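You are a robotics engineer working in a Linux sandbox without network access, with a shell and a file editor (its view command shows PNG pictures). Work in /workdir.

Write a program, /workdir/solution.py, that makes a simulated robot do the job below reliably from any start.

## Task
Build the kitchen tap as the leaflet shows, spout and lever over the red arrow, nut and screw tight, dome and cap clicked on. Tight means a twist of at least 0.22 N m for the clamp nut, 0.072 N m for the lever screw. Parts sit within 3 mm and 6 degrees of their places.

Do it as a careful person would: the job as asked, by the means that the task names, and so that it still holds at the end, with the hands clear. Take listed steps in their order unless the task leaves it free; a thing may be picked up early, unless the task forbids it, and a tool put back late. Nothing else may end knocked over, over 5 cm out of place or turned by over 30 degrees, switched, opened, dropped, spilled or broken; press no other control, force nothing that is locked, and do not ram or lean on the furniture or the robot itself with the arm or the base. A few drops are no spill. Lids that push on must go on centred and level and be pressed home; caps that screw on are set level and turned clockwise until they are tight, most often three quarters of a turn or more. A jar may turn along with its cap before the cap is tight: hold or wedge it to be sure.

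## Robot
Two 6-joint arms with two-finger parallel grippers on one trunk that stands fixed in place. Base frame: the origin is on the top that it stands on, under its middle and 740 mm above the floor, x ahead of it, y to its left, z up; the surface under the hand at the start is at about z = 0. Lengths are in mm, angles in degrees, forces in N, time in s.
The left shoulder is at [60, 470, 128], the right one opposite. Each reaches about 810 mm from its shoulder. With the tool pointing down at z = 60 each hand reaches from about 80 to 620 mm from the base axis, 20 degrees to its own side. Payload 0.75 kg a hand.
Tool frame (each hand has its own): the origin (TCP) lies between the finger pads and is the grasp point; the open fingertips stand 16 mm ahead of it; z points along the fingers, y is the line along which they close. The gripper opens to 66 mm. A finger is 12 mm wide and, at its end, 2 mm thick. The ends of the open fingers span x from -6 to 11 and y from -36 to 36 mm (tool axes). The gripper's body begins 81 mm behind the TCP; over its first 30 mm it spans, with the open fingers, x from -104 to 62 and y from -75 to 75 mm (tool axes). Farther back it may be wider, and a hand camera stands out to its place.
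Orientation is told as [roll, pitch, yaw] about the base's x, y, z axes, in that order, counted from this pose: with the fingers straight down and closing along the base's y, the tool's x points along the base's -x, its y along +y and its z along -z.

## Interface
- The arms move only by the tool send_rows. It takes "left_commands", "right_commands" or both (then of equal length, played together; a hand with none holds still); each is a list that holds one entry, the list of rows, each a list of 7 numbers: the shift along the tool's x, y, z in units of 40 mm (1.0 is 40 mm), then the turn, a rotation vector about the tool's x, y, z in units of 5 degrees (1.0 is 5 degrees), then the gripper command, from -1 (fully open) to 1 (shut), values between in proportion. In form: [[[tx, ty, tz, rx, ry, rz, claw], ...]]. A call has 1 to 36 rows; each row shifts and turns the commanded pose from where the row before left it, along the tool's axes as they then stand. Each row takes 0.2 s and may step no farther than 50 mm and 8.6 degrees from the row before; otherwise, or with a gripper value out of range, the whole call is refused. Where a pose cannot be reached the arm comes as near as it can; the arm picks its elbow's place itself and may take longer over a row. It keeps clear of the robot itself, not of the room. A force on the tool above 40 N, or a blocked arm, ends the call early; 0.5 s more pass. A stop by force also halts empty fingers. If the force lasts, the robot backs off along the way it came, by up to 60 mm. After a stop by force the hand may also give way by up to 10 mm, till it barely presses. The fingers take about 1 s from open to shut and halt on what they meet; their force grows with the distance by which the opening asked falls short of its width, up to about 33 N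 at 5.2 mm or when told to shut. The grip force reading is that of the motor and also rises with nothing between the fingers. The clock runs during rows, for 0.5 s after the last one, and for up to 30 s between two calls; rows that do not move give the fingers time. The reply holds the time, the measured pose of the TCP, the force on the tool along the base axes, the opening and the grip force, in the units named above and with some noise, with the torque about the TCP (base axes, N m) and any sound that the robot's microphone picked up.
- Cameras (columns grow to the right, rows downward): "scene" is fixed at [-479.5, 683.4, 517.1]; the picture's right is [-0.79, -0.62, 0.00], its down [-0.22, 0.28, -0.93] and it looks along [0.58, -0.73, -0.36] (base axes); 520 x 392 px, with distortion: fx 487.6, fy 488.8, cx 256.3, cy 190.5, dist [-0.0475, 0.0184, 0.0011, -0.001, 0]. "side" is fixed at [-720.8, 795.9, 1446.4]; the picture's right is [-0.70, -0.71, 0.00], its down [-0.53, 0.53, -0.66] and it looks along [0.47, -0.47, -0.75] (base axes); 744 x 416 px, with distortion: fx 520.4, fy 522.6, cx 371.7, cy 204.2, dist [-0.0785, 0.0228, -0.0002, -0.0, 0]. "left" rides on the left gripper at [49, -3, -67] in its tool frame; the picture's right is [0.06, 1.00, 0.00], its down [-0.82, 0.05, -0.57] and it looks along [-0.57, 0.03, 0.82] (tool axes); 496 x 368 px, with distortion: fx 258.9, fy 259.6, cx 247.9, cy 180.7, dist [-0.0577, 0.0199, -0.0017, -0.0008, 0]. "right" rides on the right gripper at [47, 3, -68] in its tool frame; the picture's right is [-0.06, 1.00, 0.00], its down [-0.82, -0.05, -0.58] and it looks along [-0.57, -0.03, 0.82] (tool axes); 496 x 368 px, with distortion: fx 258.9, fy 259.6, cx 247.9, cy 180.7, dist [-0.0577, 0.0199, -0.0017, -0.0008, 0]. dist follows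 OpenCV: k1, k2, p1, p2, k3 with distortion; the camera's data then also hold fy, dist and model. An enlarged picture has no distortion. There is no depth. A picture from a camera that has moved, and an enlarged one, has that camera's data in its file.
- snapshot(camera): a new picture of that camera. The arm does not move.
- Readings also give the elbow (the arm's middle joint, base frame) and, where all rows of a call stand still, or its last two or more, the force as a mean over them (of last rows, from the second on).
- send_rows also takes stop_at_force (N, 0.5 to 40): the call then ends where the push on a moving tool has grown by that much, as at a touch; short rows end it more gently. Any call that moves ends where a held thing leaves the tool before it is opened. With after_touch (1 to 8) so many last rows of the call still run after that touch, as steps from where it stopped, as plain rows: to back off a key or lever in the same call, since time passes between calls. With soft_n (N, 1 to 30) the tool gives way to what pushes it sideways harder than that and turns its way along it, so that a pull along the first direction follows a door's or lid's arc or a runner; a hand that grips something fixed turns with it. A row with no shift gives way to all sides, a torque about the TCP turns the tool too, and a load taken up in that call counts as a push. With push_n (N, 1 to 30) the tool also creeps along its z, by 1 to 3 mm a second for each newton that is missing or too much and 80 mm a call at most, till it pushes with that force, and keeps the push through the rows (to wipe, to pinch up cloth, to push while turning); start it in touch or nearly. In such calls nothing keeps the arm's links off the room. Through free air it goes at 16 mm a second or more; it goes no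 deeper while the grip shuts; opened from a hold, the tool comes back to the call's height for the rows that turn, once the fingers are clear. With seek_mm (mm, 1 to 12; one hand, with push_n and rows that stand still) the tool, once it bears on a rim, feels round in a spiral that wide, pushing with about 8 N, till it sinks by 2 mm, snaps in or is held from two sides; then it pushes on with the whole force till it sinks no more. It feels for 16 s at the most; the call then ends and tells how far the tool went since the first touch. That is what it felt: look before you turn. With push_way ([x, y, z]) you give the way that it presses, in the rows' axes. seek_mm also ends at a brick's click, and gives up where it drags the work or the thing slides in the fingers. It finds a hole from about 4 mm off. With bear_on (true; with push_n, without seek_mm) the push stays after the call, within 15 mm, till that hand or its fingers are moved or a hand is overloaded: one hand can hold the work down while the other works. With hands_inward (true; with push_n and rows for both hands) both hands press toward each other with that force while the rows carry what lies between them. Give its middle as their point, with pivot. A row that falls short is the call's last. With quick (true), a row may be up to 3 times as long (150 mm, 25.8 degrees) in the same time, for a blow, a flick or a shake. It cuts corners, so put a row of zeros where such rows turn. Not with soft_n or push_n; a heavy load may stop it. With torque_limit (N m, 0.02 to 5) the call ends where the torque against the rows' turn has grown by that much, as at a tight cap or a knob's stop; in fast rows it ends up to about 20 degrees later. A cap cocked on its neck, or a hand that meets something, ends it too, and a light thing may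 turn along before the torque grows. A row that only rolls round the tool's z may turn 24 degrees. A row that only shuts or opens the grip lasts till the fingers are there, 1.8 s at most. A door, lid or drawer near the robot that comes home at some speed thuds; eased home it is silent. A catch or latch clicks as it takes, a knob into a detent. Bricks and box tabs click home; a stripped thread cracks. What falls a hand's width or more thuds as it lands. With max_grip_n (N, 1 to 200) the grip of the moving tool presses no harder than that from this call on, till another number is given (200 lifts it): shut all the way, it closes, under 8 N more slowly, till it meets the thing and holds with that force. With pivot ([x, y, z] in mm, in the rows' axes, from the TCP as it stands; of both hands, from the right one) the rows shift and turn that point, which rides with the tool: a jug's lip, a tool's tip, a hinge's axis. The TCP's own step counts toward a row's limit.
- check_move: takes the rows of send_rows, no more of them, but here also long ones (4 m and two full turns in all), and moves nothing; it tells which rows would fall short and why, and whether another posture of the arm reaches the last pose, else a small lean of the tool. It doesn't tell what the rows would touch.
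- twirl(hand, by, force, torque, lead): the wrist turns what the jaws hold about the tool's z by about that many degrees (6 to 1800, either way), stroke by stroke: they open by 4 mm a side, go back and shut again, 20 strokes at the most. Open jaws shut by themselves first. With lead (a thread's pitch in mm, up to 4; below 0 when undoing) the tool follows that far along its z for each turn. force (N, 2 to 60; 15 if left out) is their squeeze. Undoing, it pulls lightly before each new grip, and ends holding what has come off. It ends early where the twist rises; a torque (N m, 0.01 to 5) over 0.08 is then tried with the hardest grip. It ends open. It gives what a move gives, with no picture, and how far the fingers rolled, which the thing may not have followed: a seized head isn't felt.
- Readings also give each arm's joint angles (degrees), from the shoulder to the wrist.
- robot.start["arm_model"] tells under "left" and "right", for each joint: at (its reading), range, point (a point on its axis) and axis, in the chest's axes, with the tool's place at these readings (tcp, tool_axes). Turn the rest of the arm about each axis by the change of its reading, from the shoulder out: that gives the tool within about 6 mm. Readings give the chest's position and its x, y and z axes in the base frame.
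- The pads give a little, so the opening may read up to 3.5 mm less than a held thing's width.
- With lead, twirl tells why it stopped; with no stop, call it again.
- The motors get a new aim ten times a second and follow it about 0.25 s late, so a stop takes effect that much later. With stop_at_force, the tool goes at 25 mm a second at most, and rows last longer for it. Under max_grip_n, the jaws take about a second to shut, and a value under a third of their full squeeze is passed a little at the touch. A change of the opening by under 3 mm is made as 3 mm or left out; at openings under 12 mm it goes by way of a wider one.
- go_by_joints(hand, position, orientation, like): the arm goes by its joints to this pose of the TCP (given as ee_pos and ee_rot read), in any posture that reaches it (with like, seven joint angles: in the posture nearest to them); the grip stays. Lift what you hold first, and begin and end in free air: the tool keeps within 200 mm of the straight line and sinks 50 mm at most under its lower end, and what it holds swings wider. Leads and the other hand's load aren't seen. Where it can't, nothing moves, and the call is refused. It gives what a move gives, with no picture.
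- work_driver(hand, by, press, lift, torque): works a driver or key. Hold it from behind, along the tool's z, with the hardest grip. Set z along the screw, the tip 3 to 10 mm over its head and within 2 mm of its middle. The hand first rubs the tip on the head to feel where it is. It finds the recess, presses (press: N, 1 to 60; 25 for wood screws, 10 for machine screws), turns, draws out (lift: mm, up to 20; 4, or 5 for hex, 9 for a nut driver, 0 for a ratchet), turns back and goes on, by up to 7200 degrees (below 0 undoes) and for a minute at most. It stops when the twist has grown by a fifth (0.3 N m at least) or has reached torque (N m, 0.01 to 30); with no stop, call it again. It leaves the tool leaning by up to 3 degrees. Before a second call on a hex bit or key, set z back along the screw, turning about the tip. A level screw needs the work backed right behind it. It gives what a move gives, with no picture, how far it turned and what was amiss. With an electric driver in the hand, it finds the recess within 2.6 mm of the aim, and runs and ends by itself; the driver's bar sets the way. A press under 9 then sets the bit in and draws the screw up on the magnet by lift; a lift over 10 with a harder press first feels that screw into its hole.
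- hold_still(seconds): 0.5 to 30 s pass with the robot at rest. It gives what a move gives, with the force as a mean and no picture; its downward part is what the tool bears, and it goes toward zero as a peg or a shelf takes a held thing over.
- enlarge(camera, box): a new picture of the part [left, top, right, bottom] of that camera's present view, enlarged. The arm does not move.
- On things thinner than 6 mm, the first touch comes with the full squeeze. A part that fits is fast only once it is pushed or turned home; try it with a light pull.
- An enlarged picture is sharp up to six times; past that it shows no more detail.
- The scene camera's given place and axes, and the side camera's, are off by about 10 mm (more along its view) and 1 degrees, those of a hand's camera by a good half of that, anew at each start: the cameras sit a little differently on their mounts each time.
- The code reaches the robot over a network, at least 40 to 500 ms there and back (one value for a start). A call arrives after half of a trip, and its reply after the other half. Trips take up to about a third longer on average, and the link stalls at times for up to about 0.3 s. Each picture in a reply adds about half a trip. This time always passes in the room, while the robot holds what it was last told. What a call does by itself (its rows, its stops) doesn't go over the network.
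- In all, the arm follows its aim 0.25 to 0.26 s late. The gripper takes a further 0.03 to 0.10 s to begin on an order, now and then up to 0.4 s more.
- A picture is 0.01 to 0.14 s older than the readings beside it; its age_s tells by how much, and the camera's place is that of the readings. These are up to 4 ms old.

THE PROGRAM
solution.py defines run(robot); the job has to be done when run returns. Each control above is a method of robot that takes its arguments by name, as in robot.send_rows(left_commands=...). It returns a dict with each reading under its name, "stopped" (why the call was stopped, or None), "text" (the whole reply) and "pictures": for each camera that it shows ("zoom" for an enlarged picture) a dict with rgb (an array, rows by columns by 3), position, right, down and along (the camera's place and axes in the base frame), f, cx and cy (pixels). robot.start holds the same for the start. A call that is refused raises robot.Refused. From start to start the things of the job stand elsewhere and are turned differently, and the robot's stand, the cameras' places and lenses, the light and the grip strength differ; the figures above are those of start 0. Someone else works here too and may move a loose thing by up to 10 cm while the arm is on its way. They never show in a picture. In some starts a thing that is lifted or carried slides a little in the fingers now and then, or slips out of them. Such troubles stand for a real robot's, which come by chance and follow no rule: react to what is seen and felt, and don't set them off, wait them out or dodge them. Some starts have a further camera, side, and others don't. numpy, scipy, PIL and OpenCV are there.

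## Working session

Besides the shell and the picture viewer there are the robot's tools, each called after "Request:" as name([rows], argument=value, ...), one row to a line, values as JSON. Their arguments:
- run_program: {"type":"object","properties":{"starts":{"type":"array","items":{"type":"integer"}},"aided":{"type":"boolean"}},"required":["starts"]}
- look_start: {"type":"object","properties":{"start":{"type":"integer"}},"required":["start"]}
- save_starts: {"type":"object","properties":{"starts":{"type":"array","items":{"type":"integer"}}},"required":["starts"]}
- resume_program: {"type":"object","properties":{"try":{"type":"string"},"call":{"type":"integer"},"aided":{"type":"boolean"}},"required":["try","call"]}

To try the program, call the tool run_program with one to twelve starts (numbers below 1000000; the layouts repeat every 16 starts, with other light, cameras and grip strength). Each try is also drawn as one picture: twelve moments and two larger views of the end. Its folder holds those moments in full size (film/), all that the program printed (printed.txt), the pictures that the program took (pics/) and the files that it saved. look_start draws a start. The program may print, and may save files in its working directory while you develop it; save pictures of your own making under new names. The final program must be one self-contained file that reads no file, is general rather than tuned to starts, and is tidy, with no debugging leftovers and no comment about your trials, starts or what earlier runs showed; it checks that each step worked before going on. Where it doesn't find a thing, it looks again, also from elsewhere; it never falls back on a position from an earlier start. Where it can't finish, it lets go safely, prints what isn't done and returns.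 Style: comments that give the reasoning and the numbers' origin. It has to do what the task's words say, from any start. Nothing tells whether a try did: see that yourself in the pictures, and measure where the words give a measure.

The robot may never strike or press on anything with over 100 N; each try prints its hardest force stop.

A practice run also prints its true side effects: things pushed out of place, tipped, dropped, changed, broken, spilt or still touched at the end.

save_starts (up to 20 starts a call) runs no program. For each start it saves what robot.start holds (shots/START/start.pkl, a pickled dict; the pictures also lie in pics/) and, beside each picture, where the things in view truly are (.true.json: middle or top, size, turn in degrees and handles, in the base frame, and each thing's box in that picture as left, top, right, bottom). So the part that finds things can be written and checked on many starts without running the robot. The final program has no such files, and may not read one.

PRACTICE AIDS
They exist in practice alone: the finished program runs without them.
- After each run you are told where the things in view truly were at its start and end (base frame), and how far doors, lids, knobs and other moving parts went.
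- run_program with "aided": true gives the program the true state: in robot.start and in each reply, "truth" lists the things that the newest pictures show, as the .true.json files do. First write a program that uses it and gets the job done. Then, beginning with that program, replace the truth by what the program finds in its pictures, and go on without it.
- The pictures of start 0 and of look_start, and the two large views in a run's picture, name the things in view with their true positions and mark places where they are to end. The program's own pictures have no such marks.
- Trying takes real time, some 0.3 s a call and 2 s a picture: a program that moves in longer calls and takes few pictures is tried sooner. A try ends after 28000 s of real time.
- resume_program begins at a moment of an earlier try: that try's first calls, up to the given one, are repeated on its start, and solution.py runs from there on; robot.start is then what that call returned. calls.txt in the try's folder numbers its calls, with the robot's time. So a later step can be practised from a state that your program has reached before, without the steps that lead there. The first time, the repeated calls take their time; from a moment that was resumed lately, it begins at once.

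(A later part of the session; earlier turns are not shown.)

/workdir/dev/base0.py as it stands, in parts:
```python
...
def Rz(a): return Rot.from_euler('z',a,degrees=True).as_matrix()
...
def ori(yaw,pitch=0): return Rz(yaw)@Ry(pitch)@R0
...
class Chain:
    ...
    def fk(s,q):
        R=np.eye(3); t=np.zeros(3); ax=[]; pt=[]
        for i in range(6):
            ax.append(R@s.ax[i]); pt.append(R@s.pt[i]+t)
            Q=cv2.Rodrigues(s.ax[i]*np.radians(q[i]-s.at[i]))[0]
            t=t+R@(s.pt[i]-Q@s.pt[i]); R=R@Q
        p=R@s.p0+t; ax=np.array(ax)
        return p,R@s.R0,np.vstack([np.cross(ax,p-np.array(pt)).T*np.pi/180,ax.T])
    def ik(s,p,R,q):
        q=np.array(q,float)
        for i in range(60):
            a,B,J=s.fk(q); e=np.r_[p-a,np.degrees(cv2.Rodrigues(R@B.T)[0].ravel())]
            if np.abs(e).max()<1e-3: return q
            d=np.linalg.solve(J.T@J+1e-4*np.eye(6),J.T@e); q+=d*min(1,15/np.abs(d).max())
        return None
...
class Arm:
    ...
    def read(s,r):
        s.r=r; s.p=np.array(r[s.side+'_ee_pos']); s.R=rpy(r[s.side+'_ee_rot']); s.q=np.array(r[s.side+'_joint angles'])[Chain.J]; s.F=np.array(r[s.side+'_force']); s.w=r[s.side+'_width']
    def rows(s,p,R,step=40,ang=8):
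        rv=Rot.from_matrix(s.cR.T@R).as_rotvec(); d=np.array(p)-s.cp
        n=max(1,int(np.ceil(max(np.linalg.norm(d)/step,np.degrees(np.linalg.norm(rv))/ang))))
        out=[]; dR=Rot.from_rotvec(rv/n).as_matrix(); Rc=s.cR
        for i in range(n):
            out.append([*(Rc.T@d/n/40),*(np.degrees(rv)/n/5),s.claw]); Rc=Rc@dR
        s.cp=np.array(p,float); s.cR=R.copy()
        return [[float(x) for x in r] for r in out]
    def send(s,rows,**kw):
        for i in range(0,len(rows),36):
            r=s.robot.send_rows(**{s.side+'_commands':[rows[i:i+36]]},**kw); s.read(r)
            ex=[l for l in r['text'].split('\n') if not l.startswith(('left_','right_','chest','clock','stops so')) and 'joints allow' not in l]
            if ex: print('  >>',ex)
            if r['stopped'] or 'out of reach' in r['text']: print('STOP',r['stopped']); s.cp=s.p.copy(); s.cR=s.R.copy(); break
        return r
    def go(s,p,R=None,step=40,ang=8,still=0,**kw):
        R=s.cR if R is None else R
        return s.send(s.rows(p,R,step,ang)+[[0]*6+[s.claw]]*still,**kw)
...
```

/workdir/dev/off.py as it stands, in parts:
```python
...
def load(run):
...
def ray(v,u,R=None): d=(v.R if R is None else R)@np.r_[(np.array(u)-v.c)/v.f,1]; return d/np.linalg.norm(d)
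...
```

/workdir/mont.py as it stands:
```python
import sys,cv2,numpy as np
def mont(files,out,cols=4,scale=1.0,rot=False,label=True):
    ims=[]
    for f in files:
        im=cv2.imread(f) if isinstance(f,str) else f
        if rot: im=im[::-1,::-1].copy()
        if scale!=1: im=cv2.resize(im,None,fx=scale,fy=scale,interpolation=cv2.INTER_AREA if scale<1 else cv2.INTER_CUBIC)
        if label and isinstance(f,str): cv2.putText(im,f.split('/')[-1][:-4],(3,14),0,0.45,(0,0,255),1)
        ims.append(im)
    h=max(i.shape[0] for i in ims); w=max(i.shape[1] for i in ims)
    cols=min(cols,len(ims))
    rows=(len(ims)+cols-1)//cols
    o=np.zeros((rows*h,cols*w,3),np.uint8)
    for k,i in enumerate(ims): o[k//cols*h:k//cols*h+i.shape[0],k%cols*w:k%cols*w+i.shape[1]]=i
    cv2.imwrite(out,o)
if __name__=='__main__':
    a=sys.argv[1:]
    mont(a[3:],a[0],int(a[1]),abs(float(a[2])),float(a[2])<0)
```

```bash
cd /workdir; cat runs/008*/o.txt | cut -c1-140
```

```text
arr [  2.2   1.3 -11.1] cmd [0. 0. 0.] F [13.  0.  2.] rot [-0.   1.6  0.2]
still [  1.6   1.1 -12. ] cmd [0. 0. 0.] F [12.  1.  3.] rot [-0.   1.6  0.2]
still [  1.6   1.1 -12. ] cmd [0. 0. 0.] F [13.  1.  3.] rot [-0.   1.6  0.2]
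still [  1.6   1.1 -12. ] cmd [0. 0. 0.] F [11.  0.  3.] rot [-0.   1.6  0.2]
fix [  1.    1.2 -11.9] cmd [-1.1 -0.8  0. ] F [11. -1.  3.] rot [-0.   1.5  0.2]
fix [  0.5   0.9 -11.8] cmd [-1.8 -1.6  0. ] F [12. -0.  3.] rot [-0.1  1.5  0.2]
fix [ -0.7  -0.2 -11.8] cmd [-2.2 -2.2  0. ] F [12.  1.  2.] rot [-0.1  1.5  0. ]
fix [ -0.9  -1.1 -12.7] cmd [-1.7 -2.1  0. ] F [ 9. -0.  1.] rot [0.  1.6 0. ]
fix [ -0.9  -1.1 -12.7] cmd [-1.1 -1.3  0. ] F [ 6.  1. -0.] rot [0.  1.6 0. ]
fix [ -0.7  -1.1 -12.3] cmd [-0.5 -0.5  0. ] F [-3. -0. -4.] rot [0.  1.5 0. ]
fix [  0.4  -0.8 -10.9] cmd [-0.   0.3  0. ] F [-3.  1. -3.] rot [-0.   1.2 -0. ]
fix [  0.5  -0.8 -10.7] cmd [-0.3  0.8  0. ] F [ 6. -0.  0.] rot [-0.   1.2 -0. ]
down [ 0.7 -0.8 -9.5] cmd [-0.6  1.4  0. ] F [10.  0.  2.] rot [0.  1.1 0. ]
down [  0.1  -0.3 -10.6] cmd [-1.1  2.   0. ] F [11. -1.  3.] rot [-0.   1.3 -0. ]
down [ -0.1  -0.2 -11. ] cmd [-1.2  2.1  0. ] F [ 8. -1.  1.] rot [0.  1.4 0. ]
down [  0.    0.  -11.1] cmd [-1.1  2.3  0. ] F [11. -1.  3.] rot [-0.   1.3 -0. ]
down [ -0.1   0.8 -11.6] cmd [-1.1  2.3  0. ] F [10. -1.  3.] rot [0.  1.4 0. ]
down [  0.   1. -11.] cmd [-1.   1.7  0. ] F [11.  0.  2.] rot [0.  1.4 0. ]
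down [  0.7   0.8 -10.1] cmd [-1.1  1.   0. ] F [10. -0.  2.] rot [-0.   1.2 -0. ]
down [  0.    0.8 -11.2] cmd [-1.6  0.5  0. ] F [12.  0.  3.] rot [0.  1.4 0. ]
down [  0.    0.8 -10.3] cmd [-1.6 -0.1  0. ] F [ 9. -1.  0.] rot [0.  1.4 0. ]
down [ -0.6   0.4 -12.7] cmd [-1.6 -0.6  0. ] F [11.  0.  2.] rot [0.  1.6 0. ]
down [ -0.1   0.2 -11.4] cmd [-1.2 -0.9  0. ] F [11.  0.  2.] rot [0.  1.4 0. ]
down [ 0.2  0.2 -9.9] cmd [-1.1 -1.   0. ] F [10.  0.  3.] rot [-0.   1.3 -0. ]
down [-0.   0.1 -9.7] cmd [-1.3 -1.2  0. ] F [11.  0.  2.] rot [0.  1.4 0. ]
down [  0.1  -0.2 -10. ] cmd [-1.2 -1.3  0. ] F [10.  0.  1.] rot [-0.   1.3 -0. ]
slow [ 1.1  0.  -6.3] cmd [0. 0. 0.] F [ 9. -0.  3.] rot [-0.   0.8  0.1]
open [ 0.7 -0.2 -7.9] cmd [0. 0. 0.] F [10.  1.  3.] rot [-0.   1.   0.1]
open [ 0.7  0.1 -8.8] cmd [0. 0. 0.] F [10. -0.  3.] rot [-0.   1.1  0.1]
open [ 1.3  0.1 -6.2] cmd [0. 0. 0.] F [ 8. -0.  3.] rot [-0.   0.9  0.1]
open [ 1.2 -0.1 -7.7] cmd [0. 0. 0.] F [9. 0. 2.] rot [ 0.   0.9 -0. ]
open [ 1.6  0.1 -7.2] cmd [0. 0. 0.] F [ 9. -0.  2.] rot [ 0.   0.9 -0. ]
open [ 0.9 -0.1 -8.2] cmd [0. 0. 0.] F [9. 0. 2.] rot [-0.   1.2 -0. ]
open [ 1.1 -0.1 -7.6] cmd [0. 0. 0.] F [9. 1. 3.] rot [0.  1.1 0. ]
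open [ 1.9  0.1 -6.4] cmd [0. 0. 0.] F [ 8. -0.  2.] rot [-0.   0.8 -0. ]
open [ 1.1 -0.1 -8.1] cmd [0. 0. 0.] F [ 9. -1.  2.] rot [0.  1.1 0. ]
open [ 0.9 -0.1 -8.9] cmd [0. 0. 0.] F [10.  0.  3.] rot [-0.   1.2 -0. ]
slab [ 1.1 -0.3  7.2] cmd [0. 0. 0.] F [ 1. -0.  2.] rot [ 0.1 -0.8  0.1]
press 95.4 [ 1.2 -0.5  8.4] cmd [0. 0. 0.] F [1. 0. 2.] rot [ 0.1 -0.8  0.1]
press 93.2 [0.9 0.2 9.2] cmd [0. 0. 0.] F [ 1. -0.  3.] rot [ 0.1 -0.8  0.2]
press 90.1 [0.8 0.1 9.1] cmd [0. 0. 0.] F [ 2. -1.  3.] rot [ 0.1 -0.8  0.1]
press 86.9 [1.8 0.3 8.9] cmd [0. 0. 0.] F [1. 0. 2.] rot [ 0.1 -0.8  0.1]
press 83.9 [2.  0.2 8.9] cmd [0. 0. 0.] F [2. 0. 3.] rot [ 0.1 -0.9  0.1]
press 80.9 [1.1 0.  8.9] cmd [0. 0. 0.] F [ 2. -0.  2.] rot [ 0.1 -0.9  0.1]
press 78.1 [1.4 0.4 9.1] cmd [0. 0. 0.] F [1. 1. 5.] rot [ 0.1 -0.8  0.1]
press 76.2 [ 1.4  0.8 10.2] cmd [0. 0. 0.] F [-0.  2.  6.] rot [ 0.2 -1.   0.1]
press 71.8 [1.3 2.2 8.8] cmd [0. 0. 0.] F [0. 2. 3.] rot [ 0.2 -0.9  0. ]
press 68.2 [1.2 2.3 8.2] cmd [0. 0. 0.] F [-2.  1.  3.] rot [ 0.2 -0.8  0.1]
press 67.1 [ 1.1  2.2 10.1] cmd [0. 0. 0.] F [-6.  1.  6.] rot [ 0.2 -0.7  0.1]
press 67.1 [ 1.2  2.2 13.1] cmd [0. 0. 0.] F [-4.  2. 13.] rot [ 0.2 -0.7  0.1]
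press 67.0 [ 1.1  2.2 16. ] cmd [0. 0. 0.] F [-4.  1. 21.] rot [ 0.2 -0.9  0.1]
press 67.0 [ 1.1  2.2 19. ] cmd [0. 0. 0.] F [-6.  1. 22.] rot [ 0.3 -1.   0.1]
up [2.5 1.1 2.4] cmd [0. 0. 0.] F [4. 1. 2.] rot [ 0.2 -0.1  0.1]
push 3 77.7 [ 2.8  1.5 -2.3] cmd [0. 0. 0.] F [1. 2. 6.] rot [ 0.2 -0.5  0. ]
clock: 72.1|left_ee_pos: [312.6, 48.2, 77.7]|left_ee_rot: [0.4, -0.4, -90.0]|left_force: [2.3, -0.2, 5.6]|left_mean force: [2.19, 0.03, 5.0]
after [ 2.8  1.5 -2.3] cmd [0. 0. 0.] F [1. 3. 5.] rot [ 0.2 -0.5  0. ]
push 10 66.9 [  2.5   3.5 -13.1] cmd [0. 0. 0.] F [-3.  1. 10.] rot [ 0.3 -0.9  0.3]
after [  2.5   3.5 -13.1] cmd [0. 0. 0.] F [-3.  1. 10.] rot [ 0.3 -0.9  0.3]
push 25 66.9 [  2.4   3.4 -13.1] cmd [0. 0. 0.] F [-9.  1. 27.] rot [ 0.4 -1.4  0.3]
after [  2.4   3.4 -13.1] cmd [0. 0. 0.] F [-10.   2.  27.] rot [ 0.4 -1.4  0.3]
up30 [ 1.1  2.5 -5.7] cmd [ 0.  0. 30.] F [-8.  1. -2.] rot [ 0.3 -0.4  0.3]
touch [ 2.1  3.1 -5.8] cmd [ 2.1  3.1 -5.8] F [-0.  0. -1.] rot [ 0.5 -0.7 -0.2]
up30 [-0.9  2.9  8. ] cmd [ 2.1  3.1 24.2] F [-0.  0. -4.] rot [ 0.3  1.3 -0.2]
```

```bash
cd /workdir
cat > dev/e5.py <<'E'
def main(robot):
    L=Arm(robot,'left'); R=Arm(robot,'right')
    R.go([200,-350,300],ori(0))
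    Q=ori(-64); rad=Rz(-64)
    f=open('o.txt','w')
    def e(P): return np.round(rad.T@(L.p-P),1)
    def show(t,P): print(t,e(P),'cmd',np.round(rad.T@(L.cp-P),1),'F',np.round(rad.T@L.F,0),'rot',np.round(rad.T@Rot.from_matrix(L.R@Q.T).as_rotvec(degrees=True),1),L.r['clock'],file=f)
    P=np.array([275,30,190.])
    L.go(P+[0,0,30],Q); show('a',P)
    r=robot.go_by_joints(hand='left',position=[275,30,220],orientation=[0,0,-64],like=L.r['left_joint angles']); L.read(r); show('joints',P); print(r['text'][-300:],file=f)
    L.go(P); show('arr',P)
    for ax in (1,0):
        for sg in (1,-1,1,-1):
            o=[e(P)[ax]]
            for A in (1,1.5,2,2.5,3,3.5):
                d=rad[:,ax]*A*sg
                L.send(L.rows(P+d,Q)+L.rows(P+d,Q)+L.rows(P,Q)); o.append(e(P)[ax])
            print('pulse',ax,sg,np.array(o),e(P),file=f)
    rng=np.random.default_rng(0)
    for i in range(10):
        P=np.array([275,30,190.])+rng.uniform(-4,4,3)
        L.go(P); a=e(P); rr=[]
        for k,A in enumerate(np.linspace(4,0.5,14)):
            rr+=L.rows(P+rad@[1,1,0]*A*(-1)**k,Q)
        L.send(rr+L.rows(P,Q)); print('degauss',a,e(P),file=f)
    for i in range(10):
        P=np.array([275,30,190.])+rng.uniform(-4,4,3)
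        L.go(P); a=e(P); rr=[]; q=L.ch.ik(P,Q,L.q)
        for k,A in enumerate(np.linspace(1,0.1,14)):
            rr+=L.rows(*L.ch.fk(q+np.array([.5,3,-1.5,1,-1,.5])*A*(-1)**k)[:2])
        L.send(rr+L.rows(P,Q)); show(f'jdegauss {a}',P)
E
cat dev/base0.py dev/e5.py > solution.py
```

```text
(no output)
```

Request:
run_program(starts=[15], aided=true)

```text
start 15: the program ran to its end; ended at 154 s after 92 calls; force stops 0; side effects: none; picture: runs/009_start15/film.png
truly, at the start (base frame, mm): base ring middle [379.0, 204.0, 5.0], turned 154.0 degrees; tap spout middle [63.0, 210.0, 28.0], turned -124.0 degrees; slip ring middle [215.0, 270.0, 15.0], turned -90.0 degrees; tap cartridge middle [476.0, -57.0, 33.0], turned 79.0 degrees; tap lever middle [452.0, -377.0, 7.0], turned 178.0 degrees; clamp nut middle [377.0, -58.0, 7.0], turned -143.0 degrees; dome cover middle [184.0, -150.0, 12.0], turned -42.0 degrees; lever screw middle [345.0, -210.0, 3.0], turned -63.0 degrees; lever cap middle [218.0, -428.0, 5.0], turned -45.0 degrees; cross screwdriver middle [409.0, -235.0, 106.0], turned 92.0 degrees; leaflet middle [611.0, 25.0, 133.0], turned -90.0 degrees
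truly, at the end (base frame, mm): base ring middle [379.0, 204.0, 5.0], turned 154.0 degrees; tap spout middle [63.0, 210.0, 28.0], turned -124.0 degrees; slip ring middle [215.0, 270.0, 15.0], turned -90.0 degrees; tap cartridge middle [476.0, -57.0, 33.0], turned 79.0 degrees; tap lever middle [452.0, -377.0, 7.0], turned 178.0 degrees; clamp nut middle [377.0, -58.0, 7.0], turned -143.0 degrees; dome cover middle [184.0, -150.0, 12.0], turned -42.0 degrees; lever screw middle [345.0, -210.0, 3.0], turned -63.0 degrees; lever cap middle [218.0, -428.0, 5.0], turned -45.0 degrees; cross screwdriver middle [409.0, -235.0, 106.0], turned 92.0 degrees; leaflet middle [611.0, 25.0, 133.0], turned -90.0 degrees
```

```bash
cd /workdir; cat runs/009*/o.txt | cut -c1-140
```

```text
a [ 2.9  0.7 17.7] cmd [ 0.  0. 30.] F [ 9. -0.  2.] rot [0.1 1.4 0.4] 4.0
joints [ 2.6  0.4 16.5] cmd [ 0.  0. 30.] F [9. 0. 3.] rot [ 0.1  1.6 -0. ] 4.8
ght_force: [3.7, 2.1, 3.6]
right_moment: [-0.08, 0.04, 0.0]
right_width: 66.0
right_grasp_force: 0.0
right_joint angles: [40.8, -30.3, 0.0, 104.1, 0.0, 106.5, 40.7]
right_elbow: [-16.1, -534.9, 417.0]
chest position: [-0.0, -0.1, 128.1]
chest axes: [[1.0, 0.0, 0.0], [0.0, 1.0, 0.0], [0.0, 0.0, 1.0]]
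arr [  1.3   0.1 -22.6] cmd [0. 0. 0.] F [12.  1.  2.] rot [ 0.1  3.  -0. ] 5.5
pulse 1 1 [0.1 0.1 0.1 0.1 0.1 0.8 1.1] [  1.2   1.1 -22.6]
pulse 1 -1 [ 1.1  0.2  0.  -0.6 -0.7 -2.1 -2.7] [  1.4  -2.7 -23.6]
pulse 1 1 [-2.7 -1.8 -1.6 -0.1  0.7  0.7  1. ] [  1.2   1.  -23.7]
pulse 1 -1 [ 1.  -0.2 -0.3 -0.4 -1.2 -1.6 -2. ] [  0.9  -2.  -23.5]
pulse 0 1 [0.9 0.9 1.4 2.  1.4 1.9 2.1] [  2.1  -1.6 -20.1]
pulse 0 -1 [2.1 1.  0.9 0.6 0.4 0.9 0.5] [  0.5  -1.2 -21.1]
pulse 0 1 [0.5 0.6 1.2 1.5 1.6 1.3 1.5] [  1.5  -0.3 -16.7]
pulse 0 -1 [ 1.5  1.2  0.8  0.  -0.3 -0.6 -1.1] [ -1.1  -0.2 -21.8]
degauss [ -2.   -0.5 -16.7] [  0.2   0.3 -14. ]
degauss [  4.6   0.2 -21.5] [  0.6  -1.  -23. ]
degauss [ -1.3  -2.  -20.1] [  0.7  -0.1 -16.6]
degauss [  1.4  -2.7 -12.7] [  0.1  -0.9 -16.3]
degauss [-1.3  2.  -7. ] [-0.3  0.5 -9.4]
degauss [  2.5   0.6 -23.3] [  1.    0.3 -23. ]
degauss [ -2.    0.8 -18.7] [  0.3   0.1 -15.4]
degauss [  1.4   0.3 -20.1] [  1.4  -0.8 -18.2]
degauss [ -0.5  -2.5 -14.7] [ 0.7 -0.  -9.1]
degauss [ 0.9 -3.7 -9.8] [ -0.4   0.5 -16. ]
jdegauss [ -0.6   2.1 -13.8] [ -0.7   0.8 -13.5] cmd [0. 0. 0.] F [-3. -0. -1.] rot [ 0.   1.8 -0.1] 110.8
jdegauss [ -0.3   0.1 -14.8] [ -0.1   0.9 -17.4] cmd [0. 0. 0.] F [6. 0. 2.] rot [ 0.1  2.4 -0.2] 115.6
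jdegauss [  3.    1.3 -22.4] [  0.3   0.5 -14.8] cmd [0. 0. 0.] F [2. 1. 0.] rot [ 0.1  1.9 -0.2] 120.3
jdegauss [ -0.4   0.9 -10.1] [ -0.6   1.4 -11. ] cmd [0. 0. 0.] F [-6. -0. -4.] rot [ 0.   1.5 -0.1] 125.1
jdegauss [-1.1  0.6 -6.4] [ -0.2   0.  -14.4] cmd [0. 0. 0.] F [8. 1. 1.] rot [ 0.1  1.9 -0.2] 129.9
jdegauss [ -1.7  -1.7 -15.1] [ -0.5  -0.9 -17.7] cmd [0. 0. 0.] F [6. 0. 1.] rot [ 0.   2.2 -0.1] 134.6
jdegauss [  1.2   2.3 -22.5] [ -1.7   0.4 -10.3] cmd [0. 0. 0.] F [-2.  1. -1.] rot [ 0.1  1.6 -0.2] 139.4
jdegauss [-0.2 -0.9 -7.9] [ -1.4   0.2 -12.5] cmd [0. 0. 0.] F [ 0.  0. -1.] rot [0.1 1.7 0.1] 144.1
jdegauss [-2.6  0.9 -7.6] [ -0.4  -0.9 -16.8] cmd [0. 0. 0.] F [ 8. -1.  3.] rot [-0.   2.2  0.1] 148.9
jdegauss [ -0.3  -2.3 -14.5] [ -1.3  -0.2 -16. ] cmd [0. 0. 0.] F [-3. -1. -3.] rot [ 0.1  2.  -0.1] 153.6
```

```bash
cd /workdir; cat > /tmp/c.py <<'E'
import sys; sys.path.insert(0,"/workdir/dev")
from off import *
from scipy.optimize import least_squares
L,vs=load('runs/005_start15')
vs=[v for v in vs if v.side=='left' and v.kind=='zoom'][:3]
obs=[]
for v in vs:
    g=cv2.resize(v.rgb[...,2],None,fx=4,fy=4,interpolation=cv2.INTER_CUBIC); m=(g<105).astype(np.uint8)
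    cs=sorted(cv2.findContours(m,cv2.RETR_EXTERNAL,cv2.CHAIN_APPROX_NONE)[0],key=cv2.contourArea)[-2:]
    for c in sorted(cs,key=lambda c:c[:,0,0].mean()):
        P=(cv2.approxPolyDP(c,3,True)[:,0]+.5)/4-.5; print(v.w,np.round(P,1).tolist())
    v.mR=v.tR.T@v.R; v.mp=v.tR.T@(v.p-v.tp)
v=vs[0]
def rays(v,u,rz):
    Q=Rz(rz); return Q@(v.mp+[-3.6,-1.85,-1]),Q@Rot.from_rotvec([.07,.7,0],degrees=True).as_matrix()@ray(v,u,v.mR)
for rz in (-.5,0,.5):
  for u,y in(((67,124),-33),((451,148),33),((74,178),-33),((437,198),33)):
    p,d=rays(v,u,rz); print(rz,p+d*(y-p[1])/d[1],p+d*(16-p[2])/d[2])
E
python3 /tmp/c.py | cut -c1-260
```

```text
66.0 [[57.6, 122.9], [-0.4, 133.6], [-0.4, 354.9], [10.9, 330.6], [15.4, 326.9], [18.1, 328.1], [20.6, 327.1], [18.4, 326.4], [20.6, 324.9], [17.4, 322.9], [14.4, 324.6], [14.9, 321.6], [17.9, 316.6], [18.9, 311.4], [74.1, 177.9], [66.9, 124.1]]
66.0 [[486.6, 53.9], [485.4, 54.6], [485.6, 57.1], [483.6, 58.9], [485.4, 61.9], [483.4, 63.1], [482.1, 69.1], [482.9, 69.9], [481.9, 70.6], [483.1, 72.6], [481.1, 74.4], [481.6, 78.1], [480.6, 80.9], [478.9, 82.4], [477.9, 80.9], [477.9, 82.4], [476.1, 82.9],
42.9 [[135.1, 128.1], [126.1, 127.1], [-0.4, 157.6], [-0.4, 368.4], [79.4, 368.4], [138.6, 180.9]]
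42.9 [[487.6, 56.1], [484.1, 64.9], [485.6, 67.9], [483.1, 70.4], [483.9, 72.6], [480.9, 81.1], [481.6, 82.9], [477.9, 84.9], [476.4, 87.1], [475.1, 86.6], [472.1, 88.4], [471.9, 90.4], [467.6, 92.9], [466.1, 95.9], [459.1, 98.1], [451.6, 103.1], [451.4, 106.4
20.0 [[202.6, 132.4], [194.9, 131.4], [5.1, 191.1], [-0.4, 191.9], [-0.4, 368.4], [162.1, 368.1], [202.4, 184.9]]
20.0 [[319.6, 140.1], [311.6, 192.4], [346.6, 368.4], [495.4, 368.4], [495.4, 203.9], [434.6, 181.1], [419.9, 174.4], [411.1, 172.9], [390.4, 164.9], [379.6, 158.4], [368.4, 155.4], [328.6, 140.1]]
-0.5 [  8.78 -33.    15.63] [  8.64 -33.12  16.  ]
-0.5 [ 8.64 33.   16.01] [ 8.65 33.   16.  ]
-0.5 [ -1.34 -33.    15.67] [ -1.51 -33.11  16.  ]
-0.5 [-0.91 33.   15.4 ] [-1.23 33.27 16.  ]
0 [  8.98 -33.    15.87] [  8.92 -33.04  16.  ]
0 [ 8.42 33.   15.85] [ 8.36 33.07 16.  ]
0 [ -1.03 -33.    15.63] [ -1.22 -33.12  16.  ]
0 [-1.21 33.   15.42] [-1.52 33.26 16.  ]
0.5 [  9.17 -33.    16.11] [  9.21 -32.96  16.  ]
0.5 [ 8.2  33.   15.68] [ 8.07 33.14 16.  ]
0.5 [ -0.73 -33.    15.61] [ -0.93 -33.13  16.  ]
0.5 [-1.51 33.   15.45] [-1.81 33.25 16.  ]
```

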